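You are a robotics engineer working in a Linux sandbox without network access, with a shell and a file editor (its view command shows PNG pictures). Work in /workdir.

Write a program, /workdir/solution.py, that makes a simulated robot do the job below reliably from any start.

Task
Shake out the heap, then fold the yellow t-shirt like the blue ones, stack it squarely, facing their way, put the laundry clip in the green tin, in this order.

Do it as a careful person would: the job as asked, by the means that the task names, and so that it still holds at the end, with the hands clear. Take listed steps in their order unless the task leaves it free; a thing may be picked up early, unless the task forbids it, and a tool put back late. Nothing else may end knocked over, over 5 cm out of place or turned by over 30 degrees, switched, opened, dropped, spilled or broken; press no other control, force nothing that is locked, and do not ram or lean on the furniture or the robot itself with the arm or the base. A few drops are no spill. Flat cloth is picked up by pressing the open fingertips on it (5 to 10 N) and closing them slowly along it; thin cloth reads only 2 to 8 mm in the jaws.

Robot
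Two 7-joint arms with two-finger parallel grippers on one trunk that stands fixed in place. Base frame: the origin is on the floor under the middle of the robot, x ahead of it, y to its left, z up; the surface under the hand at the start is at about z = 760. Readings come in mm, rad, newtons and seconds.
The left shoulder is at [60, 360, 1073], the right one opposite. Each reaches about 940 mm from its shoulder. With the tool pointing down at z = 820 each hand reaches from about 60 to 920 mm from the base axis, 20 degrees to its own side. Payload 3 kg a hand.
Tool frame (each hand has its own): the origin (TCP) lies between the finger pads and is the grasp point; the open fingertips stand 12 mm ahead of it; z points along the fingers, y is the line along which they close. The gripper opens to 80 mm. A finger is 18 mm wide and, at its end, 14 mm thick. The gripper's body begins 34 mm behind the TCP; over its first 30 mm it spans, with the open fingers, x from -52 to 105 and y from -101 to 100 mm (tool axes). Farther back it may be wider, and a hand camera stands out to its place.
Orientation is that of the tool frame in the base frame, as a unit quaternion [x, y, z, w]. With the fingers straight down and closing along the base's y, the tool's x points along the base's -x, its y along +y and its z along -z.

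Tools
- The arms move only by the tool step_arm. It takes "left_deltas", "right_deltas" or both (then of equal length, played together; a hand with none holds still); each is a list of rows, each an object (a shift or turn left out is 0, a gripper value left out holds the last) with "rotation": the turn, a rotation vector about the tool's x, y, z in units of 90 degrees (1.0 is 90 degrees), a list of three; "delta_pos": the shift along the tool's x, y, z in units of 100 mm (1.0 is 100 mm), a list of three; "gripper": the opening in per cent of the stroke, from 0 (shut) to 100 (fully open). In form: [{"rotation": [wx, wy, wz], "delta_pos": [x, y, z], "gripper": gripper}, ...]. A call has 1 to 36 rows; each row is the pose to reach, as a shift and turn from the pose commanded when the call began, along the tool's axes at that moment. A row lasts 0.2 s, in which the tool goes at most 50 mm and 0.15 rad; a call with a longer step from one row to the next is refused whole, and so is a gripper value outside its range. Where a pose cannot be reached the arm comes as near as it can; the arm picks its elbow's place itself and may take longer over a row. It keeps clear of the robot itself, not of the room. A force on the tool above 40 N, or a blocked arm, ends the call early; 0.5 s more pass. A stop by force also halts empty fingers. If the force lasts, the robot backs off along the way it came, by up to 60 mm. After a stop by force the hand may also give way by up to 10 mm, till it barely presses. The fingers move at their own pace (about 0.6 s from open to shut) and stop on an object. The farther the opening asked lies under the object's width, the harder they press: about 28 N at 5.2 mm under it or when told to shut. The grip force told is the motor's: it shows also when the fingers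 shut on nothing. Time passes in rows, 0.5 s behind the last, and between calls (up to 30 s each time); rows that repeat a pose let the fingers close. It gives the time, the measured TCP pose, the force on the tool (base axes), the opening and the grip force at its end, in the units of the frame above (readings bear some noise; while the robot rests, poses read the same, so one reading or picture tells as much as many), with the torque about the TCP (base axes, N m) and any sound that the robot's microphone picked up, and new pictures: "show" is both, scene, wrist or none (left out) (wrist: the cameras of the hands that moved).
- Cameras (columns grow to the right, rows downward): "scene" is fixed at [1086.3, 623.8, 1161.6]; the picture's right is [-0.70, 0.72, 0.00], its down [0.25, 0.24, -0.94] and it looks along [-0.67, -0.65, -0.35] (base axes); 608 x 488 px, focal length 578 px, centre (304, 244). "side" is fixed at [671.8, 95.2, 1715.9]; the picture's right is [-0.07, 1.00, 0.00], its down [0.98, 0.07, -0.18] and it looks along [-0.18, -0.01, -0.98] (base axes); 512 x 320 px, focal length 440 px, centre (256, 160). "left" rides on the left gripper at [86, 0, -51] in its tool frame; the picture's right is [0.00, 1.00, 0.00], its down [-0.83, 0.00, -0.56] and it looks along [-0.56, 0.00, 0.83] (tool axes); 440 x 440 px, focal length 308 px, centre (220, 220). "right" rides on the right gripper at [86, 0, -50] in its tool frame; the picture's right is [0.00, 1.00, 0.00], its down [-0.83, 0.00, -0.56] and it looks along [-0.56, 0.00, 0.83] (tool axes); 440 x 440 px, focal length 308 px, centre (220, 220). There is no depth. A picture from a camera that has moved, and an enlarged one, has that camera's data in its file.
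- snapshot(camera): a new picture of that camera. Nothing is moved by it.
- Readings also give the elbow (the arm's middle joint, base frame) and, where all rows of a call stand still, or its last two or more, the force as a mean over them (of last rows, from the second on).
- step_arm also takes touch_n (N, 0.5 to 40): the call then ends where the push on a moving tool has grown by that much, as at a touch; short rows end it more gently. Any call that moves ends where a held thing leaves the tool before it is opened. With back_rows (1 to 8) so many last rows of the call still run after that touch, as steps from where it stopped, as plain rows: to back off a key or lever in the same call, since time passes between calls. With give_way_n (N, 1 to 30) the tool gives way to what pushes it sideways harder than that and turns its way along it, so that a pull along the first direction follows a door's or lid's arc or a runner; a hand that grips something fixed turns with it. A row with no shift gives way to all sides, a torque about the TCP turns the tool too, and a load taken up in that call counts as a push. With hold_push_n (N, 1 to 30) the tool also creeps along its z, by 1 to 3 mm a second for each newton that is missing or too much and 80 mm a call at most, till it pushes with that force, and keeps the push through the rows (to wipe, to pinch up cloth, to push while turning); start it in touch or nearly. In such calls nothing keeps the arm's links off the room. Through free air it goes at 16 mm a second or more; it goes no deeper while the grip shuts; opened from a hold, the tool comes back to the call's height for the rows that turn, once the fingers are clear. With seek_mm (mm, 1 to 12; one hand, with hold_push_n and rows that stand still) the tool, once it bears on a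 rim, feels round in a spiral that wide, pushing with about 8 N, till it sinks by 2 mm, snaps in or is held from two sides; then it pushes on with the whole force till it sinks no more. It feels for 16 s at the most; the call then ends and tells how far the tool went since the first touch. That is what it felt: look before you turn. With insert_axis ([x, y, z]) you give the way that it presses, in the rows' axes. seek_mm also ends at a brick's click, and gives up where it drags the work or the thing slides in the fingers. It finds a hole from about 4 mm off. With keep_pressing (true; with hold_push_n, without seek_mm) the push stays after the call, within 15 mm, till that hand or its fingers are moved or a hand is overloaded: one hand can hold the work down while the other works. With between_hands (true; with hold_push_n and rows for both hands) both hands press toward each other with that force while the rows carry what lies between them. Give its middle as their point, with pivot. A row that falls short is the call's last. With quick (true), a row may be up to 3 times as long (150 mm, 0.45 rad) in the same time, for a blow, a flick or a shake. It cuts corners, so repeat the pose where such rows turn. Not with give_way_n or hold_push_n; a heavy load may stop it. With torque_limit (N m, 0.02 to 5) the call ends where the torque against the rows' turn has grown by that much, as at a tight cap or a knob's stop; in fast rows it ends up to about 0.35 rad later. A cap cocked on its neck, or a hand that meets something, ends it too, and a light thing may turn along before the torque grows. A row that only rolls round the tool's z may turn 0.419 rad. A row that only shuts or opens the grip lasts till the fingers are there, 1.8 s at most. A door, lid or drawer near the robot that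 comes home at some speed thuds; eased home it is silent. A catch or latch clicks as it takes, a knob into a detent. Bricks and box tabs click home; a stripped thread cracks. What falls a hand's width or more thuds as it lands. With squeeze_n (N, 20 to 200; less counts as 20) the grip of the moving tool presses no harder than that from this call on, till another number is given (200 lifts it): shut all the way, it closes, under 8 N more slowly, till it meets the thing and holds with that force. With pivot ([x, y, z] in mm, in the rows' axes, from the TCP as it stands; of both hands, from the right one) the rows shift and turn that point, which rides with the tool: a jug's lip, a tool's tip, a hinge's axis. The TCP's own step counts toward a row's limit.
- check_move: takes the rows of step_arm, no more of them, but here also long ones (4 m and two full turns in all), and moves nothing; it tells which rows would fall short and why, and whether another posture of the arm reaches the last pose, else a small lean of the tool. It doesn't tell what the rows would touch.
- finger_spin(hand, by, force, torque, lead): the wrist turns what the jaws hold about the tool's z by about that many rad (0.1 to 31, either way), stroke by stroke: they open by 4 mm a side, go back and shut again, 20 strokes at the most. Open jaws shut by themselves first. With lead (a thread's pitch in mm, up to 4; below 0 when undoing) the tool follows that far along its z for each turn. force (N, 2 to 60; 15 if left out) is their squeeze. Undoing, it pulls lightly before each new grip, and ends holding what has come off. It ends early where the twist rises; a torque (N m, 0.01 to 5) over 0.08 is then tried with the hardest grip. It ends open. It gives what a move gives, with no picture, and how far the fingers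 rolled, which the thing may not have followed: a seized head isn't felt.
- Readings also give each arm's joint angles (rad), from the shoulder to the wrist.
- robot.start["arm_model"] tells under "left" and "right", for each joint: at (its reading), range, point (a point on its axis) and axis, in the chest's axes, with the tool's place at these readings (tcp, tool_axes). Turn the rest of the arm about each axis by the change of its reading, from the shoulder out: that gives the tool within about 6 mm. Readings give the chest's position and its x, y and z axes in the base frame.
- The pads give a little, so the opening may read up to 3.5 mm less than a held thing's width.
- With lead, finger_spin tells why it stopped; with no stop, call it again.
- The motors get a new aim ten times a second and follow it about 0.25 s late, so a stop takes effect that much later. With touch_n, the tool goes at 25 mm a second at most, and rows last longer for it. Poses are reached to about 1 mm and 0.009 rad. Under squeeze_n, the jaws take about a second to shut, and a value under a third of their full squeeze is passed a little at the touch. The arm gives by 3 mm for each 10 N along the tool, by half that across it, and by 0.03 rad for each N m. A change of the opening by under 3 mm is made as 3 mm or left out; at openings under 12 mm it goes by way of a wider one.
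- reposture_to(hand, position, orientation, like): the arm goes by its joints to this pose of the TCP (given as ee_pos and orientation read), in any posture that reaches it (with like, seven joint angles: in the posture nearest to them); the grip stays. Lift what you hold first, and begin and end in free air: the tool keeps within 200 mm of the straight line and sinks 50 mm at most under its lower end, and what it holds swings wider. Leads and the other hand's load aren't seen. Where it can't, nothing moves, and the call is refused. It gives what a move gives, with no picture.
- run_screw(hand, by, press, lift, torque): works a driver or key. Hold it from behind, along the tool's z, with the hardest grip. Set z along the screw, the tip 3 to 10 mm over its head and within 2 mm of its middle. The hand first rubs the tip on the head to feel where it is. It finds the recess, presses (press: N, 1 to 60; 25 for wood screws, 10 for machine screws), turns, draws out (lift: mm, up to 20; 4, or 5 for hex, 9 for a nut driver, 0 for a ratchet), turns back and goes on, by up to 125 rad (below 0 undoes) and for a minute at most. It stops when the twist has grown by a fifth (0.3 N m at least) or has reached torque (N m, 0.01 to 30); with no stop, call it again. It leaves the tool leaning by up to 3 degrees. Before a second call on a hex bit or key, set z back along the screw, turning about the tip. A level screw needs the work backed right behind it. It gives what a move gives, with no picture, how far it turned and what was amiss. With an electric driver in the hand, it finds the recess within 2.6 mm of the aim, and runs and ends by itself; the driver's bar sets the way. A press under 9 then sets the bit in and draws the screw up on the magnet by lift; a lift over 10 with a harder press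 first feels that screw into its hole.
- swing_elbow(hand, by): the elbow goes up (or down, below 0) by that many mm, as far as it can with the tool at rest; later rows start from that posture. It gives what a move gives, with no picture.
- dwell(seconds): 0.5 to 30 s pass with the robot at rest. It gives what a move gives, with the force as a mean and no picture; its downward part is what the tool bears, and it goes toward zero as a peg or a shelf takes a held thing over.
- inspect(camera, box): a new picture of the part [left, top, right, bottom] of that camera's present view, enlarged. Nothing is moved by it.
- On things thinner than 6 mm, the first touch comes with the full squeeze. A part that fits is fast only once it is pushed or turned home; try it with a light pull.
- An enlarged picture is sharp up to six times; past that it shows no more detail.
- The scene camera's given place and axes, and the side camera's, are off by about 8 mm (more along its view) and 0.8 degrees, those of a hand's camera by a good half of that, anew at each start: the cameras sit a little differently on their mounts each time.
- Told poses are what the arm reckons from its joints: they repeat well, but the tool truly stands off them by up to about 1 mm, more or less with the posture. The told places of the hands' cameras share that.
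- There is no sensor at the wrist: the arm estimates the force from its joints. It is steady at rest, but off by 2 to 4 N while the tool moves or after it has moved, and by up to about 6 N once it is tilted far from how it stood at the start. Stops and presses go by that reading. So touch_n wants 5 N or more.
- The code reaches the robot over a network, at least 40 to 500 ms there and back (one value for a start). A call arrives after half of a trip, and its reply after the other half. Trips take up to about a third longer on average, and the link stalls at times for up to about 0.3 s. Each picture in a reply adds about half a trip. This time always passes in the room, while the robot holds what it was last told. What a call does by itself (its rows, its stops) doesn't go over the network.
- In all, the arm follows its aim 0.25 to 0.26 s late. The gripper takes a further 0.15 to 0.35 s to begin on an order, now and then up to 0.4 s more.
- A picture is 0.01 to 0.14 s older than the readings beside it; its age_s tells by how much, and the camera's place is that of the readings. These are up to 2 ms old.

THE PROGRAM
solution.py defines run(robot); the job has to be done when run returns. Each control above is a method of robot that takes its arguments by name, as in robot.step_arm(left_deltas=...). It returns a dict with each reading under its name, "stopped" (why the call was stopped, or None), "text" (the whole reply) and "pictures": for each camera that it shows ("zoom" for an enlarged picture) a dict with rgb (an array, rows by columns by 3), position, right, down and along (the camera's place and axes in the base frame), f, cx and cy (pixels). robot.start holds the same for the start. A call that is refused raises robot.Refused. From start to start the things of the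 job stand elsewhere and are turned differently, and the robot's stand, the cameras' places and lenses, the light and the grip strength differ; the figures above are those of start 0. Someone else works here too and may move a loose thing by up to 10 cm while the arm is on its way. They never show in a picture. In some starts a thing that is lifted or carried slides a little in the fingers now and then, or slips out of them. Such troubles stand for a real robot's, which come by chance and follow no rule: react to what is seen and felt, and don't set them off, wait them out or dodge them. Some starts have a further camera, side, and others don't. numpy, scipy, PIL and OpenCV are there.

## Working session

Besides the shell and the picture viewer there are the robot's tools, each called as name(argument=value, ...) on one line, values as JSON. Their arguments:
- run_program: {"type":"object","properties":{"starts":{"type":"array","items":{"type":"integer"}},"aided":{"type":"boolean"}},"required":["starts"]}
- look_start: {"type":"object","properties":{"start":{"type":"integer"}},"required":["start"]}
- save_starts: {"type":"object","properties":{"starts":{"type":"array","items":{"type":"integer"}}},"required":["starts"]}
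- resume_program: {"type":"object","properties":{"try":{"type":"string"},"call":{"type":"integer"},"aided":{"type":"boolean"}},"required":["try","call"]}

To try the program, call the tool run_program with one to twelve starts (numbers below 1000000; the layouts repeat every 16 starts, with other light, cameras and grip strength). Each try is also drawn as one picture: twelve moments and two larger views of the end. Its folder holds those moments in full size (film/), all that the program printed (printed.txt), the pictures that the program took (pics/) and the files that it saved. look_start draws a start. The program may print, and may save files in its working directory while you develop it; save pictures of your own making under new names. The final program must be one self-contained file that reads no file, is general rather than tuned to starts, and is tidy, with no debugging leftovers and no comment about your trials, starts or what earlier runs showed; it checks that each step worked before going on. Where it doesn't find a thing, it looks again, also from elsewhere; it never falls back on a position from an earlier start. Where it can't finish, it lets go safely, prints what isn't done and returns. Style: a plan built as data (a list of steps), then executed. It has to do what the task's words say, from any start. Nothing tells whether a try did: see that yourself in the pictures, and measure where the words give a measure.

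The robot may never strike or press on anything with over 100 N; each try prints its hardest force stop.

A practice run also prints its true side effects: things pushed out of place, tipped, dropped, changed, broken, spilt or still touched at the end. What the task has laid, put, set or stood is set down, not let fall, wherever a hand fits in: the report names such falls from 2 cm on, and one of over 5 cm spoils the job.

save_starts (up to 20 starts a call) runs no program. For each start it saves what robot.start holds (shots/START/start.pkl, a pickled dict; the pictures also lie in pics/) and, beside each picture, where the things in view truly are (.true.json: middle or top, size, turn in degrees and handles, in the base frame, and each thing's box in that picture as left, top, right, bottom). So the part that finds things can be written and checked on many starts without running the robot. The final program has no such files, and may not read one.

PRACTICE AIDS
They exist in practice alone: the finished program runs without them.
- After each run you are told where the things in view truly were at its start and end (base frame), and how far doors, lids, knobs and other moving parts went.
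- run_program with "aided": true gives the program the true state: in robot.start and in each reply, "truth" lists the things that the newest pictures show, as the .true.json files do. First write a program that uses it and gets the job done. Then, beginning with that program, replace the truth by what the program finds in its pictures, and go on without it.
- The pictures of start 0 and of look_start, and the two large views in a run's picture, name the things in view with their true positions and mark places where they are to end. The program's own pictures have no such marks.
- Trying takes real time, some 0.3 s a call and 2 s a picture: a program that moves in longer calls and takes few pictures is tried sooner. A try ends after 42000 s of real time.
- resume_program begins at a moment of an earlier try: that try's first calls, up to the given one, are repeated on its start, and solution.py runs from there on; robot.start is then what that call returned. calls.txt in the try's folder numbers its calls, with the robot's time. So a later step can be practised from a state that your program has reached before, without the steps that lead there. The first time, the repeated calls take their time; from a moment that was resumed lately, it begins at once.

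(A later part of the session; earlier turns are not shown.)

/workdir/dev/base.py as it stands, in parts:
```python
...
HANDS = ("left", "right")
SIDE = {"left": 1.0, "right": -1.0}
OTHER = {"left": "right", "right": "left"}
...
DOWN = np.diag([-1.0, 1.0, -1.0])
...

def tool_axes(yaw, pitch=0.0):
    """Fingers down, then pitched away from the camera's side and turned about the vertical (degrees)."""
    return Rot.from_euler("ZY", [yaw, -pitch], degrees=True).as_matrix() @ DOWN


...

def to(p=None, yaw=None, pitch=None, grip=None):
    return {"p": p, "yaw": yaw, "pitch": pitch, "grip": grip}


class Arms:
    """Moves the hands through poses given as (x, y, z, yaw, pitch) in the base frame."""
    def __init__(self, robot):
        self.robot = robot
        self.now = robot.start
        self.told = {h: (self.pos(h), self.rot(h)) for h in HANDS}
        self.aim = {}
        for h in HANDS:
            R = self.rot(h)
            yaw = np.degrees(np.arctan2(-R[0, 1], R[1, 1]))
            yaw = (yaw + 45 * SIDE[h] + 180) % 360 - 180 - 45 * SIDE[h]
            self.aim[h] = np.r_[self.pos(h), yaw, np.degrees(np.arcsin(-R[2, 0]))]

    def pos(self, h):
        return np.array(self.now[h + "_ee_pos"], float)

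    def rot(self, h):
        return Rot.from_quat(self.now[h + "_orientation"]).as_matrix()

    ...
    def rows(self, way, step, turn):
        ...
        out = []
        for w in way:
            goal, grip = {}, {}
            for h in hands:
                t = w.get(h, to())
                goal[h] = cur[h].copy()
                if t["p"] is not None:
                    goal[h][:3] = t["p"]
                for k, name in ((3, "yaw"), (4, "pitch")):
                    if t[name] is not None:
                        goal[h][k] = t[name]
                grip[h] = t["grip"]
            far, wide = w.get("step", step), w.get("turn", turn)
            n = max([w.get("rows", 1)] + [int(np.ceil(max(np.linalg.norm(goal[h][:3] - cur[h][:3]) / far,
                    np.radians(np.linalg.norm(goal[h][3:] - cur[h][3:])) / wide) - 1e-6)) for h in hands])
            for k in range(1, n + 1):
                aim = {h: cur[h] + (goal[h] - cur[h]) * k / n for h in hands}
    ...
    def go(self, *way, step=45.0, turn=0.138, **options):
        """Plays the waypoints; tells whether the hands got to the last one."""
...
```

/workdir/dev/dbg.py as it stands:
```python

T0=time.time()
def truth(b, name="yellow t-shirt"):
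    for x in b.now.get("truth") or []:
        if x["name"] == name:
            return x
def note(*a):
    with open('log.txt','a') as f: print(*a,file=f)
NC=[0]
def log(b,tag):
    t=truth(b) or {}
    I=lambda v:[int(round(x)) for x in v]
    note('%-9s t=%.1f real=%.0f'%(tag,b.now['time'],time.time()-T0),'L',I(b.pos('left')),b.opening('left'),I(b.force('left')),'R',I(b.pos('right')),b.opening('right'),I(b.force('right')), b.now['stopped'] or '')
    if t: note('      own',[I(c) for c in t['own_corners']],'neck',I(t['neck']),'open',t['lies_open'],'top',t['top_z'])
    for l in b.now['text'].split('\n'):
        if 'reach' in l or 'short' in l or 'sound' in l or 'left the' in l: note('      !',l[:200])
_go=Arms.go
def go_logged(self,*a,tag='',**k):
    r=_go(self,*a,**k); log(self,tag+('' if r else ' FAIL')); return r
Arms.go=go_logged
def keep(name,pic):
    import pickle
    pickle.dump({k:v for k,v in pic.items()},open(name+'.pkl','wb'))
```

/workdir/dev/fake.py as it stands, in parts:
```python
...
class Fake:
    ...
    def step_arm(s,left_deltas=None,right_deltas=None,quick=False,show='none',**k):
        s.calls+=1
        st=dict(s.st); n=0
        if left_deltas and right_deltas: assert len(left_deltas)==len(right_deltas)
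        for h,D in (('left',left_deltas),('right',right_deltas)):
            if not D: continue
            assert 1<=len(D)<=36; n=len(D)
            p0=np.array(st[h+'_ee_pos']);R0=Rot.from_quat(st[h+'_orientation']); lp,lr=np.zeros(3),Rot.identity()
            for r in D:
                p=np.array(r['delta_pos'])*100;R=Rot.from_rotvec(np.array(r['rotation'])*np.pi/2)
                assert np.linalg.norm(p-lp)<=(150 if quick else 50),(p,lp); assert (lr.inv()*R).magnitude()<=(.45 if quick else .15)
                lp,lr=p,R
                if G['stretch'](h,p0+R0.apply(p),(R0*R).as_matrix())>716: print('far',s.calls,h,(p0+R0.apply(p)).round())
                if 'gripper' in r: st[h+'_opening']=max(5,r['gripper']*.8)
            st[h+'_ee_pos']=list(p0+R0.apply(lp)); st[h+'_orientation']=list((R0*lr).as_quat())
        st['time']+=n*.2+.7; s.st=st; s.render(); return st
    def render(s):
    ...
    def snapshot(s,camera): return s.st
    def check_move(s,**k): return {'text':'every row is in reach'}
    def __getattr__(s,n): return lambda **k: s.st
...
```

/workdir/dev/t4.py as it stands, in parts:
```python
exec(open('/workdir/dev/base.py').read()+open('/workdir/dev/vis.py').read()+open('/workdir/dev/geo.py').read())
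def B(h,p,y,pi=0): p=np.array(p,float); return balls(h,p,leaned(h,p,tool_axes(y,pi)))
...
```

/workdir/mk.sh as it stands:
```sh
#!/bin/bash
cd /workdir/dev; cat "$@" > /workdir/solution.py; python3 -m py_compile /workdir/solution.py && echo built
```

View /workdir/pics/a.png

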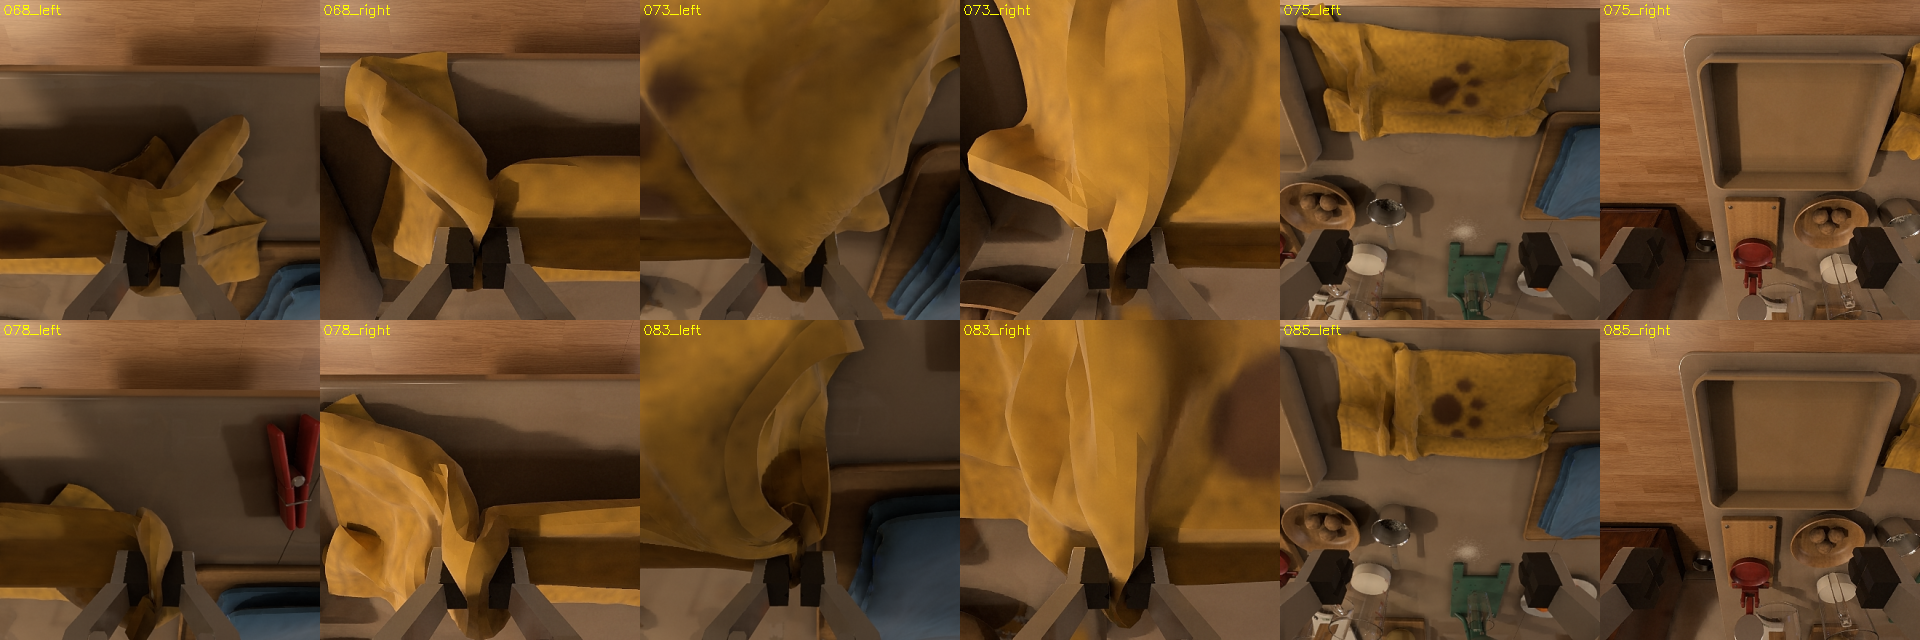

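```bash
cd /workdir && python3 - <<'E'
s=open('dev/base.py').read()
s=s.replace('''def tool_axes(yaw, pitch=0.0):
    """Fingers down, then pitched away from the camera's side and turned about the vertical (degrees)."""
    return Rot.from_euler("ZY", [yaw, -pitch], degrees=True).as_matrix() @ DOWN''','''def tool_axes(yaw, pitch=0.0, roll=0.0):
    """Fingers down, then pitched away from the camera's side, rolled, and turned about the vertical (degrees)."""
    return Rot.from_euler("ZXY", [yaw, roll, -pitch], degrees=True).as_matrix() @ DOWN''')
s=s.replace('''def to(p=None, yaw=None, pitch=None, grip=None):
    return {"p": p, "yaw": yaw, "pitch": pitch, "grip": grip}''','''def to(p=None, yaw=None, pitch=None, grip=None, roll=None):
    return {"p": p, "yaw": yaw, "pitch": pitch, "roll": roll, "grip": grip}''')
s=s.replace('''            R = self.rot(h)
            yaw = np.degrees(np.arctan2(-R[0, 1], R[1, 1]))
            yaw = (yaw + 45 * SIDE[h] + 180) % 360 - 180 - 45 * SIDE[h]
            self.aim[h] = np.r_[self.pos(h), yaw, np.degrees(np.arcsin(-R[2, 0]))]''','''            yaw, roll, pitch = Rot.from_matrix(self.rot(h) @ DOWN).as_euler("ZXY", degrees=True)
            yaw = (yaw + 45 * SIDE[h] + 180) % 360 - 180 - 45 * SIDE[h]
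            self.aim[h] = np.r_[self.pos(h), yaw, -pitch, roll]''')
s=s.replace('((3, "yaw"), (4, "pitch"))','((3, "yaw"), (4, "pitch"), (5, "roll"))')
open('dev/base.py','w').write(s)
s=open('dev/dbg.py').read()
s+='''
def joints(b): note('      joints',*[(np.round(b.now[h+'_joint angles'],2).tolist(),[int(v) for v in b.now[h+'_elbow']]) for h in HANDS])
def check(b,tag,*way):
    rows=b.rows(way,100,.35)[:36]; D={}
    for h in rows[0]:
        p0,R0=b.told[h]
        D[h+'_deltas']=[{'delta_pos':(R0.T@(r[h][0]-p0)/100).tolist(),'rotation':(Rot.from_matrix(R0.T@r[h][1]).as_rotvec()/(np.pi/2)).tolist()} for r in rows]
    try: r=b.robot.check_move(**D)['text']
    except b.robot.Refused as x: r='refused %s'%x
    import re
    short=re.sub(r'hand would fall short: |; another posture of the arm reaches the last pose|the arm would |; no clear posture.*|\\(row \\d+: ','',r).replace('\\n',' | ')
    note('CHECK',tag,len(rows),short[:200]); return r.startswith('every')
'''
open('dev/dbg.py','w').write(s)
E
cat > dev/e9.py <<'E'

Z=np.array([0,0,1.]); X=np.array([1.,0,0]); Y=np.array([0,1.,0])
def flat(v): return np.array([v[0],v[1],0.])
def run(robot):
    b=Arms(robot); T={}
    free=lambda *w,**k: b.go(*w,step=90,turn=.3,quick=True,**k)
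    y0=truth(b)['centre'][1]
    def state(tag):
        for t in b.now.get('truth') or []:
            T['low' if t['name']=='folded blue t-shirt' and t['centre'][2]<790 else t['name']]=t
        note(tag,[(n[:11],[int(v) for v in T[n]['centre']],T[n]['yaw']) for n in ('folded blue t-shirt','low','flat wooden tray') if n in T])
    free({'left':to([760,y0+290,1080],0,0),'right':to([600,y0-350,1080],0,0)},show='wrist',tag='look'); state('before')
    def slide(path,pitch,F):
        t=T['flat wooden tray']; c=flat(t['centre']); yaw=t['yaw']+90
        e=lambda a:np.array([np.cos(np.radians(a)),np.sin(np.radians(a)),0])
        r=135+12*np.sin(np.radians(pitch)); p=c-e(yaw)*r
        free({'left':to(p+Z*900,yaw,pitch,80)},{'left':to(p+Z*825),'step':40},{'left':to(p+Z*790),'step':15},tag='over rim')
        b.go({'left':to(),'rows':3},hold_push_n=F,tag='pressed')
        z=b.aim['left'][2]
        b.go(*[{'left':to(p+flat(d)+Z*z)} for d in path],step=15,hold_push_n=F,show='wrist',tag='slid'); state(f'slid {path} {pitch} {F}')
        free({'left':to(b.aim['left'][:3]+Z*80-X*10),'step':30},{'left':to([760,c[1]+path[-1][1],1080],0,0)},show='wrist',tag='look'); state('after')
    slide([(15,0),(15,130)],4,22)
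    slide([(0,-130),(-15,-130)],4,16)
    ym=y0-25
    for far in HANDS:
        near=OTHER[far]; yf=ym+(20 if far=='left' else -20); yp=y0-145
        free({h:to([620,yf+SIDE[h]*250,1000],-45*SIDE[h],0,60) for h in HANDS},tag='ready'); joints(b)
        def pair(x,y,z,t,half,pn,pf,skew=0,spread=0,tilt=0):
            a=np.radians(t)*SIDE[far]; u=np.array([np.cos(a),np.sin(a),0])*half; c=np.array([x,y,z])
            return {near:to(c-u+Y*SIDE[near]*spread,(t+skew)*SIDE[far],pn,None,tilt*SIDE[near]),far:to(c+u+Y*SIDE[far]*spread,(t-180)*SIDE[far],pf,None,tilt*SIDE[far])}
        for half,pn,pf,skew in ((65,35,5,0),(65,45,5,0),(65,35,5,20),(65,45,5,20),(65,35,14,20),(58,45,10,20)):
            way=[pair(662,yf,900,0,half,pn,pf,skew,150),pair(662,yf,830,0,half,pn,pf,skew),pair(662,yf,778,0,half,pn,pf,skew),pair(650,yf,1035,0,half,pn,pf,skew)]
            way+=[pair(650,yf+(yp-yf)*k,1035,90*k,half,pn+(12-pn)*k*k,pf+(12-pf)*k,skew*(1-k)) for k in (.25,.5,.75,1)]
            way+=[pair(760,yp,1010,90,half,12,12,0,0,20),pair(545,yp,780,90,half,12,12,0,0,60)]
            check(b,f'far={far} {half} {pn} {pf} {skew}',*way)
    free({h:to([520,yp+SIDE[h]*250,900],-90*SIDE[h],10,60,50*SIDE[h]) for h in HANDS},tag='ready'); joints(b)
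    for half,p,tilt in ((65,10,70),(55,15,70),(65,5,60)):
        S=lambda x,y,z,tl:{h:to([x,y+SIDE[h]*half,z],-90*SIDE[h],p,None,tl*SIDE[h]) for h in HANDS}
        yc=y0+90; xc=min(800,12+np.sqrt(915**2-(yc-half+360)**2)-60)
        check(b,f'edge {half} {p} {tilt} to {xc:.0f} {yc}',S(490,yp,770,tilt),S(535,yp,765,tilt),S(650,yp,1060,tilt),S(650,yc,1070,tilt),S(xc+108,yc,1040,75),S(xc-100,yc,830,45))
E
./mk.sh base.py vis.py geo.py dbg.py e9.py && cd dev && sed -i "s/st\['time'\]+=n/st.setdefault('x',0); st['time']+=n/" fake.py && python3 fake.py 4 | tail -5
```

```text
built
4 calls 12 time 21.999999999999996
```

run_program(starts=[4,6,10,8,1,15], aided=true)

```text
start 4: the program ran to its end; ended at 35 s after 27 calls; force stops 0; side effects: none; picture: runs/013_start4/film.png
truly, at the start (base frame, mm): yellow t-shirt middle [703.0, 147.0, 793.0], its own corners (two of the hem, then the upper outer ends) [[765.0, 147.0, 762.0], [710.0, 140.0, 761.0], [671.0, 241.0, 761.0], [746.0, 75.0, 761.0]], the middle of its top edge [614.0, 167.0, 762.0], 20% lying open; laundry clip middle [599.0, 377.0, 768.0], turned 18.0 degrees; tee tin top [625.0, 527.0, 764.0], turned -99.0 degrees; green tin middle [625.0, 527.0, 775.0], turned -99.0 degrees; shallow wicker basket middle [681.0, -227.0, 790.0], turned -90.0 degrees
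truly, at the end (base frame, mm): yellow t-shirt middle [703.0, 147.0, 793.0], its own corners (two of the hem, then the upper outer ends) [[765.0, 147.0, 762.0], [710.0, 140.0, 761.0], [671.0, 241.0, 761.0], [746.0, 75.0, 761.0]], the middle of its top edge [614.0, 167.0, 762.0], 20% lying open; laundry clip middle [599.0, 377.0, 768.0], turned 18.0 degrees; tee tin top [625.0, 527.0, 764.0], turned -99.0 degrees; shallow wicker basket middle [681.0, -227.0, 790.0], turned -90.0 degrees; green tin middle [625.0, 527.0, 775.0], turned -99.0 degrees; folded blue t-shirt middle [825.0, 447.0, 795.0], turned -83.0 degrees; folded blue t-shirt middle [838.0, 445.0, 774.0], turned -86.0 degrees; flat wooden tray middle [832.0, 445.0, 764.0], turned -85.0 degrees; walnut middle [898.0, -151.0, 783.0], turned -30.0 degrees; walnut middle [898.0, -109.0, 783.0], turned -150.0 degrees; nut bowl middle [910.0, -130.0, 781.0], turned 0.0 degrees; walnut middle [934.0, -130.0, 783.0], turned 90.0 degrees

start 6: the program ran to its end; ended at 26 s after 27 calls; force stops 0; side effects: none; picture: runs/013_start6/film.png
truly, at the start (base frame, mm): yellow t-shirt middle [707.0, -97.0, 793.0], its own corners (two of the hem, then the upper outer ends) [[645.0, -97.0, 762.0], [700.0, -90.0, 761.0], [739.0, -191.0, 761.0], [664.0, -25.0, 761.0]], the middle of its top edge [796.0, -117.0, 762.0], 19% lying open; laundry clip middle [628.0, 133.0, 768.0], turned 81.0 degrees; tee tin top [626.0, 349.0, 764.0], turned -83.0 degrees; green tin middle [626.0, 349.0, 775.0], turned -83.0 degrees; cup of rice middle [940.0, -230.0, 786.0], turned 0.0 degrees; walnut middle [898.0, -359.0, 783.0], turned -150.0 degrees; shallow wicker basket middle [691.0, -488.0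, 790.0], turned -90.0 degrees; folded blue t-shirt middle [840.0, 168.0, 795.0], turned -98.0 degrees; walnut middle [898.0, -401.0, 783.0], turned -30.0 degrees; nut bowl middle [910.0, -380.0, 781.0], turned 0.0 degrees; folded blue t-shirt middle [849.0, 153.0, 774.0], turned -101.0 degrees; walnut middle [934.0, -380.0, 783.0], turned 90.0 degrees; flat wooden tray middle [846.0, 164.0, 764.0], turned -99.0 degrees
truly, at the end (base frame, mm): yellow t-shirt middle [707.0, -97.0, 793.0], its own corners (two of the hem, then the upper outer ends) [[645.0, -97.0, 762.0], [700.0, -90.0, 761.0], [739.0, -191.0, 761.0], [664.0, -25.0, 761.0]], the middle of its top edge [796.0, -117.0, 762.0], 19% lying open; laundry clip middle [628.0, 133.0, 768.0], turned 81.0 degrees; tee tin top [626.0, 349.0, 764.0], turned -83.0 degrees; shallow wicker basket middle [691.0, -488.0, 790.0], turned -90.0 degrees; green tin middle [626.0, 349.0, 775.0], turned -83.0 degrees; folded blue t-shirt middle [842.0, 181.0, 795.0], turned -91.0 degrees; folded blue t-shirt middle [852.0, 171.0, 774.0], turned -94.0 degrees; flat wooden tray middle [849.0, 178.0, 764.0], turned -93.0 degrees; walnut middle [898.0, -401.0, 783.0], turned -30.0 degrees; walnut middle [898.0, -359.0, 783.0], turned -150.0 degrees; nut bowl middle [910.0, -380.0, 781.0], turned 0.0 degrees; walnut middle [934.0, -380.0, 783.0], turned 90.0 degrees

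start 10: the program ran to its end; ended at 35 s after 27 calls; force stops 0; side effects: none; picture: runs/013_start10/film.png
truly, at the start (base frame, mm): yellow t-shirt middle [707.0, 103.0, 793.0], its own corners (two of the hem, then the upper outer ends) [[645.0, 103.0, 762.0], [700.0, 110.0, 761.0], [739.0, 9.0, 761.0], [664.0, 175.0, 761.0]], the middle of its top edge [796.0, 83.0, 762.0], 19% lying open; laundry clip middle [642.0, 338.0, 768.0], turned -153.0 degrees; tee tin top [630.0, 487.0, 764.0], turned -84.0 degrees; green tin middle [630.0, 487.0, 775.0], turned -84.0 degrees
truly, at the end (base frame, mm): yellow t-shirt middle [707.0, 103.0, 793.0], its own corners (two of the hem, then the upper outer ends) [[645.0, 103.0, 762.0], [700.0, 110.0, 761.0], [739.0, 9.0, 761.0], [664.0, 175.0, 761.0]], the middle of its top edge [796.0, 83.0, 762.0], 19% lying open; laundry clip middle [642.0, 338.0, 768.0], turned -153.0 degrees; tee tin top [630.0, 487.0, 764.0], turned -84.0 degrees; shallow wicker basket middle [691.0, -242.0, 790.0], turned -85.0 degrees; green tin middle [630.0, 487.0, 775.0], turned -84.0 degrees; walnut middle [898.0, -201.0, 783.0], turned -30.0 degrees; folded blue t-shirt middle [879.0, 382.0, 795.0], turned -87.0 degrees; walnut middle [898.0, -159.0, 783.0], turned -150.0 degrees; folded blue t-shirt middle [891.0, 376.0, 774.0], turned -90.0 degrees; nut bowl middle [910.0, -180.0, 781.0], turned 0.0 degrees; flat wooden tray middle [886.0, 379.0, 764.0], turned -89.0 degrees; walnut middle [934.0, -180.0, 783.0], turned 90.0 degrees

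start 8: the program ran to its end; ended at 33 s after 27 calls; force stops 0; side effects: none; picture: runs/013_start8/film.png
truly, at the start (base frame, mm): yellow t-shirt middle [703.0, -3.0, 793.0], its own corners (two of the hem, then the upper outer ends) [[765.0, -3.0, 762.0], [710.0, -10.0, 761.0], [671.0, 91.0, 761.0], [746.0, -75.0, 761.0]], the middle of its top edge [614.0, 17.0, 762.0], 20% lying open; laundry clip middle [635.0, 252.0, 768.0], turned -72.0 degrees; tee tin top [620.0, 398.0, 764.0], turned -93.0 degrees; green tin middle [620.0, 398.0, 775.0], turned -93.0 degrees; shallow wicker basket middle [686.0, -345.0, 790.0], turned -91.0 degrees; folded blue t-shirt middle [836.0, 279.0, 795.0], turned -92.0 degrees
truly, at the end (base frame, mm): yellow t-shirt middle [703.0, -3.0, 793.0], its own corners (two of the hem, then the upper outer ends) [[765.0, -3.0, 762.0], [710.0, -10.0, 761.0], [671.0, 91.0, 761.0], [746.0, -75.0, 761.0]], the middle of its top edge [614.0, 17.0, 762.0], 20% lying open; laundry clip middle [635.0, 252.0, 768.0], turned -72.0 degrees; tee tin top [620.0, 398.0, 764.0], turned -93.0 degrees; shallow wicker basket middle [686.0, -345.0, 790.0], turned -91.0 degrees; green tin middle [620.0, 398.0, 775.0], turned -93.0 degrees; folded blue t-shirt middle [834.0, 282.0, 795.0], turned -91.0 degrees; folded blue t-shirt middle [844.0, 272.0, 774.0], turned -94.0 degrees; flat wooden tray middle [840.0, 279.0, 764.0], turned -93.0 degrees; walnut middle [898.0, -301.0, 783.0], turned -30.0 degrees; walnut middle [898.0, -259.0, 783.0], turned -150.0 degrees; nut bowl middle [910.0, -280.0, 781.0], turned 0.0 degrees; walnut middle [934.0, -280.0, 783.0], turned 90.0 degrees

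start 1: the program ran to its end; ended at 30 s after 27 calls; force stops 0; side effects: none; picture: runs/013_start1/film.png
truly, at the start (base frame, mm): yellow t-shirt middle [707.0, 103.0, 793.0], its own corners (two of the hem, then the upper outer ends) [[645.0, 103.0, 762.0], [700.0, 110.0, 761.0], [739.0, 9.0, 761.0], [664.0, 175.0, 761.0]], the middle of its top edge [796.0, 83.0, 762.0], 19% lying open; laundry clip middle [634.0, 349.0, 768.0], turned 124.0 degrees; tee tin top [623.0, 522.0, 764.0], turned -101.0 degrees; shallow wicker basket middle [684.0, -263.0, 790.0], turned -92.0 degrees; green tin middle [623.0, 522.0, 775.0], turned -101.0 degrees; cup of rice middle [940.0, -30.0, 786.0], turned 0.0 degrees; walnut middle [898.0, -159.0, 783.0], turned -150.0 degrees; walnut middle [898.0, -201.0, 783.0], turned -30.0 degrees; nut bowl middle [910.0, -180.0, 781.0], turned 0.0 degrees; folded blue t-shirt middle [823.0, 384.0, 795.0], turned -87.0 degrees; walnut middle [934.0, -180.0, 783.0], turned 90.0 degrees
truly, at the end (base frame, mm): yellow t-shirt middle [707.0, 103.0, 793.0], its own corners (two of the hem, then the upper outer ends) [[645.0, 103.0, 762.0], [700.0, 110.0, 761.0], [739.0, 9.0, 761.0], [664.0, 175.0, 761.0]], the middle of its top edge [796.0, 83.0, 762.0], 19% lying open; laundry clip middle [634.0, 349.0, 768.0], turned 124.0 degrees; tee tin top [623.0, 522.0, 764.0], turned -101.0 degrees; shallow wicker basket middle [684.0, -263.0, 790.0], turned -92.0 degrees; green tin middle [623.0, 522.0, 775.0], turned -101.0 degrees; folded blue t-shirt middle [821.0, 383.0, 795.0], turned -87.0 degrees; folded blue t-shirt middle [833.0, 377.0, 774.0], turned -89.0 degrees; flat wooden tray middle [828.0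, 379.0, 764.0], turned -88.0 degrees; walnut middle [898.0, -201.0, 783.0], turned -30.0 degrees; walnut middle [898.0, -159.0, 783.0], turned -150.0 degrees; nut bowl middle [910.0, -180.0, 781.0], turned 0.0 degrees; walnut middle [934.0, -180.0, 783.0], turned 90.0 degrees

start 15: the program ran to its end; ended at 33 s after 27 calls; force stops 0; side effects: none; picture: runs/013_start15/film.png
truly, at the start (base frame, mm): yellow t-shirt middle [707.0, -97.0, 793.0], its own corners (two of the hem, then the upper outer ends) [[645.0, -97.0, 762.0], [700.0, -90.0, 761.0], [739.0, -191.0, 761.0], [664.0, -25.0, 761.0]], the middle of its top edge [796.0, -117.0, 762.0], 19% lying open; laundry clip middle [600.0, 171.0, 768.0], turned -88.0 degrees; tee tin top [671.0, 296.0, 764.0], turned -100.0 degrees; green tin middle [671.0, 296.0, 775.0], turned -100.0 degrees; cup of rice middle [940.0, -230.0, 786.0], turned 0.0 degrees; walnut middle [898.0, -359.0, 783.0], turned -150.0 degrees; shallow wicker basket middle [682.0, -474.0, 790.0], turned -92.0 degrees; nut bowl middle [910.0, -380.0, 781.0], turned 0.0 degrees; walnut middle [898.0, -401.0, 783.0], turned -30.0 degrees; walnut middle [934.0, -380.0, 783.0], turned 90.0 degrees
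truly, at the end (base frame, mm): yellow t-shirt middle [707.0, -97.0, 793.0], its own corners (two of the hem, then the upper outer ends) [[645.0, -97.0, 762.0], [700.0, -90.0, 761.0], [739.0, -191.0, 761.0], [664.0, -25.0, 761.0]], the middle of its top edge [796.0, -117.0, 762.0], 19% lying open; laundry clip middle [600.0, 171.0, 768.0], turned -88.0 degrees; tee tin top [671.0, 296.0, 764.0], turned -100.0 degrees; shallow wicker basket middle [682.0, -474.0, 790.0], turned -92.0 degrees; green tin middle [671.0, 296.0, 775.0], turned -100.0 degrees; walnut middle [898.0, -401.0, 783.0], turned -30.0 degrees; folded blue t-shirt middle [884.0, 170.0, 795.0], turned -78.0 degrees; walnut middle [898.0, -359.0, 783.0], turned -150.0 degrees; folded blue t-shirt middle [897.0, 171.0, 774.0], turned -80.0 degrees; nut bowl middle [910.0, -380.0, 781.0], turned 0.0 degrees; flat wooden tray middle [891.0, 168.0, 764.0], turned -79.0 degrees; walnut middle [934.0, -380.0, 783.0], turned 90.0 degrees
```

```bash
cd /workdir; for s in 4 6 10 8 1 15; do echo == $s; grep -E "^(before|slid \[|CHECK|pressed|slid  )" runs/013_start$s/log.txt | sed -e "s/'folded blue', //; s/'low', //; s/'flat wooden', //; s/every row is in reach/ok/; s/ R \[.*//; s/short by//g; s/ mm and//g; s/meet the other arm;/meet/g" | cut -c1-170; done; grep joints runs/013_start4/log.txt
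```

```text
== 4
before [([822, 439, 795], -88.0), ([833, 431, 774], -91.0), ([829, 436, 764], -90.0)]
pressed   t=6.9 real=15 L [695, 437, 781] 79.7 [-4, 1, 18]
slid      t=9.7 real=28 L [711, 568, 781] 79.9 [-1, 3, 22]
slid [(15, 0), (15, 130)] 4 22 [([839, 560, 795], -90.0), ([849, 551, 774], -93.0), ([846, 557, 764], -92.0)]
pressed   t=15.6 real=43 L [709, 560, 781] 79.9 [-3, 2, 11]
slid      t=18.4 real=56 L [699, 428, 781] 79.9 [6, 0, 15]
slid [(0, -130), (-15, -130)] 4 16 [([828, 445, 795], -85.0), ([842, 441, 774], -87.0), ([835, 442, 764], -86.0)]
CHECK far=left 65 35 5 0 27 ok
CHECK far=left 65 45 5 0 27 ok
CHECK far=left 65 35 5 20 27 ok
CHECK far=left 65 45 5 20 27 ok
CHECK far=left 65 35 14 20 27 ok
CHECK far=left 58 45 10 20 27 ok
CHECK far=right 65 35 5 0 27 ok
CHECK far=right 65 45 5 0 27 ok
CHECK far=right 65 35 5 20 27 ok
CHECK far=right 65 45 5 20 27 ok
CHECK far=right 65 35 14 20 27 ok
CHECK far=right 58 45 10 20 27 ok
CHECK edge 65 10 70 to 696 237.0 16 ok
CHECK edge 55 15 70 to 689 237.0 16 ok
CHECK edge 65 5 60 to 696 237.0 16 ok
== 6
before [([840, 168, 795], -98.0), ([849, 153, 774], -101.0), ([846, 164, 764], -99.0)]
pressed   t=4.8 real=11 L [714, 184, 781] 79.9 [-6, 0, 16]
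slid      t=7.3 real=23 L [732, 318, 781] 79.9 [0, 2, 23]
slid [(15, 0), (15, 130)] 4 22 [([858, 287, 795], -100.0), ([866, 273, 774], -102.0), ([864, 283, 764], -101.0)]
pressed   t=12.4 real=36 L [726, 306, 781] 79.9 [-3, 1, 12]
slid      t=15.0 real=48 L [713, 176, 781] 79.9 [5, 0, 15]
slid [(0, -130), (-15, -130)] 4 16 [([845, 180, 795], -92.0), ([856, 170, 774], -94.0), ([852, 177, 764], -93.0)]
CHECK far=left 65 35 5 0 27 right row 27 joint 2, 5 at its end (1 is at the shoulder);  38.0 0.087 rad
CHECK far=left 65 45 5 0 27 right row 27 joint 2, 5 at its end (1 is at the shoulder);  38.0 0.087 rad
CHECK far=left 65 35 5 20 27 right row 27 joint 2, 5 at its end (1 is at the shoulder);  38.0 0.087 rad
CHECK far=left 65 45 5 20 27 right row 27 joint 2, 5 at its end (1 is at the shoulder);  38.0 0.087 rad
CHECK far=left 65 35 14 20 27 right row 27 joint 2, 5 at its end (1 is at the shoulder);  38.0 0.087 rad
CHECK far=left 58 45 10 20 27 right row 27 joint 2, 5 at its end (1 is at the shoulder);  39.0 0.087 rad
CHECK far=right 65 35 5 0 27 right row 27 joint 2, 5 at its end (1 is at the shoulder);  38.0 0.087 rad
CHECK far=right 65 45 5 0 27 right row 27 joint 2, 5 at its end (1 is at the shoulder);  38.0 0.087 rad
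CHECK far=right 65 35 5 20 27 right row 27 joint 2, 5 at its end (1 is at the shoulder);  38.0 0.087 rad
CHECK far=right 65 45 5 20 27 right row 27 joint 2, 5 at its end (1 is at the shoulder);  38.0 0.087 rad
CHECK far=right 65 35 14 20 27 right row 27 joint 2, 5 at its end (1 is at the shoulder);  38.0 0.087 rad
CHECK far=right 58 45 10 20 27 right row 27 joint 2, 5 at its end (1 is at the shoulder);  39.0 0.087 rad
CHECK edge 65 10 70 to 800 -7.0 17 right row 2, 3, 4, 5, 6, 7 joint 2, 5 at its end (1 is at the shoulder);  36.0 0.052 rad)
CHECK edge 55 15 70 to 800 -7.0 17 right row 2, 3, 4, 5, 6 joint 2, 5 at its end (1 is at the shoulder);  31.0 0.052 rad)
CHECK edge 65 5 60 to 800 -7.0 17 right row 2, 3, 4, 5 joint 2, 5 at its end (1 is at the shoulder);  17.0 0.017 rad)
== 10
before [([878, 379, 795], -89.0), ([889, 371, 774], -91.0), ([885, 376, 764], -90.0)]
pressed   t=6.3 real=15 L [751, 375, 782] 80.0 [-2, 0, 14]
slid      t=9.1 real=29 L [767, 502, 782] 80.0 [-3, -10, 24]
slid [(15, 0), (15, 130)] 4 22 [([896, 485, 795], -93.0), ([906, 474, 774], -95.0), ([903, 482, 764], -94.0)]
pressed   t=15.8 real=45 L [766, 495, 782] 79.8 [-4, 1, 12]
slid      t=18.6 real=58 L [753, 363, 782] 80.0 [6, 2, 12]
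slid [(0, -130), (-15, -130)] 4 16 [([882, 382, 795], -87.0), ([894, 376, 774], -90.0), ([889, 379, 764], -89.0)]
CHECK far=left 65 35 5 0 27 ok
CHECK far=left 65 45 5 0 27 ok
CHECK far=left 65 35 5 20 27 ok
CHECK far=left 65 45 5 20 27 ok
CHECK far=left 65 35 14 20 27 ok
CHECK far=left 58 45 10 20 27 ok
CHECK far=right 65 35 5 0 27 ok
CHECK far=right 65 45 5 0 27 ok
CHECK far=right 65 35 5 20 27 ok
CHECK far=right 65 45 5 20 27 ok
CHECK far=right 65 35 14 20 27 ok
CHECK far=right 58 45 10 20 27 ok
CHECK edge 65 10 70 to 726 193.0 16 right row 2, 3, 4, 5 joint 5 at its end (1 is at the shoulder);  76.0 0.122 rad)
CHECK edge 55 15 70 to 720 193.0 16 right row 1, 2, 3, 4, 5, 6 joint 5 at its end (1 is at the shoulder);  8.0 0.017 rad)
CHECK edge 65 5 60 to 726 193.0 16 ok
== 8
before [([836, 279, 795], -92.0), ([846, 268, 774], -95.0), ([843, 275, 764], -93.0)]
pressed   t=6.4 real=14 L [708, 282, 781] 79.7 [-6, 1, 18]
slid      t=9.2 real=27 L [726, 406, 781] 79.8 [0, -11, 22]
slid [(15, 0), (15, 130)] 4 22 [([855, 402, 795], -92.0), ([865, 391, 774], -95.0), ([862, 399, 764], -94.0)]
pressed   t=15.0 real=41 L [721, 414, 781] 79.9 [-3, 1, 7]
slid      t=17.9 real=54 L [710, 285, 781] 79.9 [7, 1, 13]
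slid [(0, -130), (-15, -130)] 4 16 [([839, 283, 795], -91.0), ([849, 273, 774], -94.0), ([845, 279, 764], -92.0)]
CHECK far=left 65 35 5 0 27 right row 27 joint 5 at its end (1 is at the shoulder);  47.0 0.105 rad
CHECK far=left 65 45 5 0 27 right row 27 joint 5 at its end (1 is at the shoulder);  47.0 0.105 rad
CHECK far=left 65 35 5 20 27 right row 27 joint 5 at its end (1 is at the shoulder);  47.0 0.105 rad
CHECK far=left 65 45 5 20 27 right row 27 joint 5 at its end (1 is at the shoulder);  47.0 0.105 rad
CHECK far=left 65 35 14 20 27 right row 27 joint 5 at its end (1 is at the shoulder);  47.0 0.105 rad
CHECK far=left 58 45 10 20 27 right row 27 joint 5 at its end (1 is at the shoulder);  47.0 0.105 rad
CHECK far=right 65 35 5 0 27 right row 27 joint 5 at its end (1 is at the shoulder);  47.0 0.105 rad
CHECK far=right 65 45 5 0 27 right row 27 joint 5 at its end (1 is at the shoulder);  47.0 0.105 rad
CHECK far=right 65 35 5 20 27 right row 27 joint 5 at its end (1 is at the shoulder);  47.0 0.105 rad
CHECK far=right 65 45 5 20 27 right row 27 joint 5 at its end (1 is at the shoulder);  47.0 0.105 rad
CHECK far=right 65 35 14 20 27 right row 27 joint 5 at its end (1 is at the shoulder);  47.0 0.105 rad
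CHECK far=right 58 45 10 20 27 right row 27 joint 5 at its end (1 is at the shoulder);  47.0 0.105 rad
CHECK edge 65 10 70 to 783 87.0 17 right row 2, 3, 4, 5, 6, 7 joint 2, 5 at its end (1 is at the shoulder);  68.0 0.105 rad)
CHECK edge 55 15 70 to 779 87.0 17 right row 2, 3, 4, 5, 6, 7 joint 2, 5 at its end (1 is at the shoulder);  69.0 0.105 rad)
CHECK edge 65 5 60 to 783 87.0 17 right row 2, 3, 4, 5 joint 2, 5 at its end (1 is at the shoulder);  49.0 0.052 rad)
== 1
before [([823, 384, 795], -87.0), ([836, 378, 774], -89.0), ([830, 381, 764], -88.0)]
pressed   t=5.1 real=12 L [695, 376, 781] 79.7 [-9, -1, 16]
slid      t=7.8 real=24 L [714, 502, 781] 79.7 [-2, -11, 24]
slid [(15, 0), (15, 130)] 4 22 [([843, 507, 795], -87.0), ([855, 501, 774], -90.0), ([850, 504, 764], -89.0)]
pressed   t=13.0 real=37 L [711, 504, 782] 80.1 [-4, -2, 7]
slid      t=15.7 real=48 L [699, 374, 782] 79.9 [7, 0, 14]
slid [(0, -130), (-15, -130)] 4 16 [([827, 383, 795], -87.0), ([840, 377, 774], -89.0), ([834, 380, 764], -88.0)]
CHECK far=left 65 35 5 0 27 ok
CHECK far=left 65 45 5 0 27 ok
CHECK far=left 65 35 5 20 27 ok
CHECK far=left 65 45 5 20 27 ok
CHECK far=left 65 35 14 20 27 ok
CHECK far=left 58 45 10 20 27 ok
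CHECK far=right 65 35 5 0 27 ok
CHECK far=right 65 45 5 0 27 ok
CHECK far=right 65 35 5 20 27 ok
CHECK far=right 65 45 5 20 27 ok
CHECK far=right 65 35 14 20 27 ok
CHECK far=right 58 45 10 20 27 ok
CHECK edge 65 10 70 to 726 193.0 16 right row 2, 3, 4, 5 joint 5 at its end (1 is at the shoulder);  76.0 0.122 rad)
CHECK edge 55 15 70 to 720 193.0 16 right row 1, 2, 3, 4, 5, 6 joint 5 at its end (1 is at the shoulder);  8.0 0.017 rad)
CHECK edge 65 5 60 to 726 193.0 16 ok
== 15
before [([880, 170, 795], -81.0), ([893, 170, 774], -83.0), ([887, 168, 764], -82.0)]
pressed   t=7.0 real=15 L [755, 148, 781] 80.1 [-6, 2, 15]
slid      t=9.7 real=28 L [772, 281, 781] 79.8 [0, 2, 23]
slid [(15, 0), (15, 130)] 4 22 [([900, 284, 795], -83.0), ([914, 281, 774], -86.0), ([907, 282, 764], -85.0)]
pressed   t=15.3 real=42 L [770, 269, 781] 79.8 [-5, -1, 13]
slid      t=18.1 real=55 L [755, 138, 781] 79.8 [1, -2, 16]
slid [(0, -130), (-15, -130)] 4 16 [([884, 170, 795], -78.0), ([897, 171, 774], -80.0), ([891, 168, 764], -79.0)]
CHECK far=left 65 35 5 0 27 right row 27 joint 2, 5 at its end (1 is at the shoulder);  38.0 0.087 rad
CHECK far=left 65 45 5 0 27 right row 27 joint 2, 5 at its end (1 is at the shoulder);  38.0 0.087 rad
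CHECK far=left 65 35 5 20 27 right row 27 joint 2, 5 at its end (1 is at the shoulder);  38.0 0.087 rad
CHECK far=left 65 45 5 20 27 right row 27 joint 2, 5 at its end (1 is at the shoulder);  38.0 0.087 rad
CHECK far=left 65 35 14 20 27 right row 27 joint 2, 5 at its end (1 is at the shoulder);  38.0 0.087 rad
CHECK far=left 58 45 10 20 27 right row 27 joint 2, 5 at its end (1 is at the shoulder);  39.0 0.087 rad
CHECK far=right 65 35 5 0 27 right row 27 joint 2, 5 at its end (1 is at the shoulder);  38.0 0.087 rad
CHECK far=right 65 45 5 0 27 right row 27 joint 2, 5 at its end (1 is at the shoulder);  38.0 0.087 rad
CHECK far=right 65 35 5 20 27 right row 27 joint 2, 5 at its end (1 is at the shoulder);  38.0 0.087 rad
CHECK far=right 65 45 5 20 27 right row 27 joint 2, 5 at its end (1 is at the shoulder);  38.0 0.087 rad
CHECK far=right 65 35 14 20 27 right row 27 joint 2, 5 at its end (1 is at the shoulder);  38.0 0.087 rad
CHECK far=right 58 45 10 20 27 right row 27 joint 2, 5 at its end (1 is at the shoulder);  39.0 0.087 rad
CHECK edge 65 10 70 to 800 -7.0 17 right row 2, 3, 4, 5, 6, 7 joint 2, 5 at its end (1 is at the shoulder);  37.0 0.052 rad)
CHECK edge 55 15 70 to 800 -7.0 17 right row 2, 3, 4, 5, 6 joint 2, 5 at its end (1 is at the shoulder);  31.0 0.052 rad)
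CHECK edge 65 5 60 to 800 -7.0 17 right row 2, 3, 4, 5 joint 2, 5 at its end (1 is at the shoulder);  18.0 0.017 rad)
      joints ([-0.22, 0.14, 0.17, 2.1, -0.02, 0.92, -0.82], [184, 374, 1375]) ([0.42, 0.26, 0.0, 1.91, 0.0, 0.97, -0.36], [208, -293, 1355])
      joints ([-0.18, 0.13, 0.19, 2.11, -0.02, 0.92, -0.76], [183, 366, 1374]) ([0.38, 0.22, -0.01, 1.96, 0.0, 0.95, -0.42], [200, -306, 1362])
      joints ([-1.22, 0.32, 1.34, 2.57, -2.85, 0.38, 1.14], [175, 443, 1367]) ([-1.46, 0.88, 1.43, 2.65, -2.57, 0.63, 0.37], [170, -599, 1265])
```

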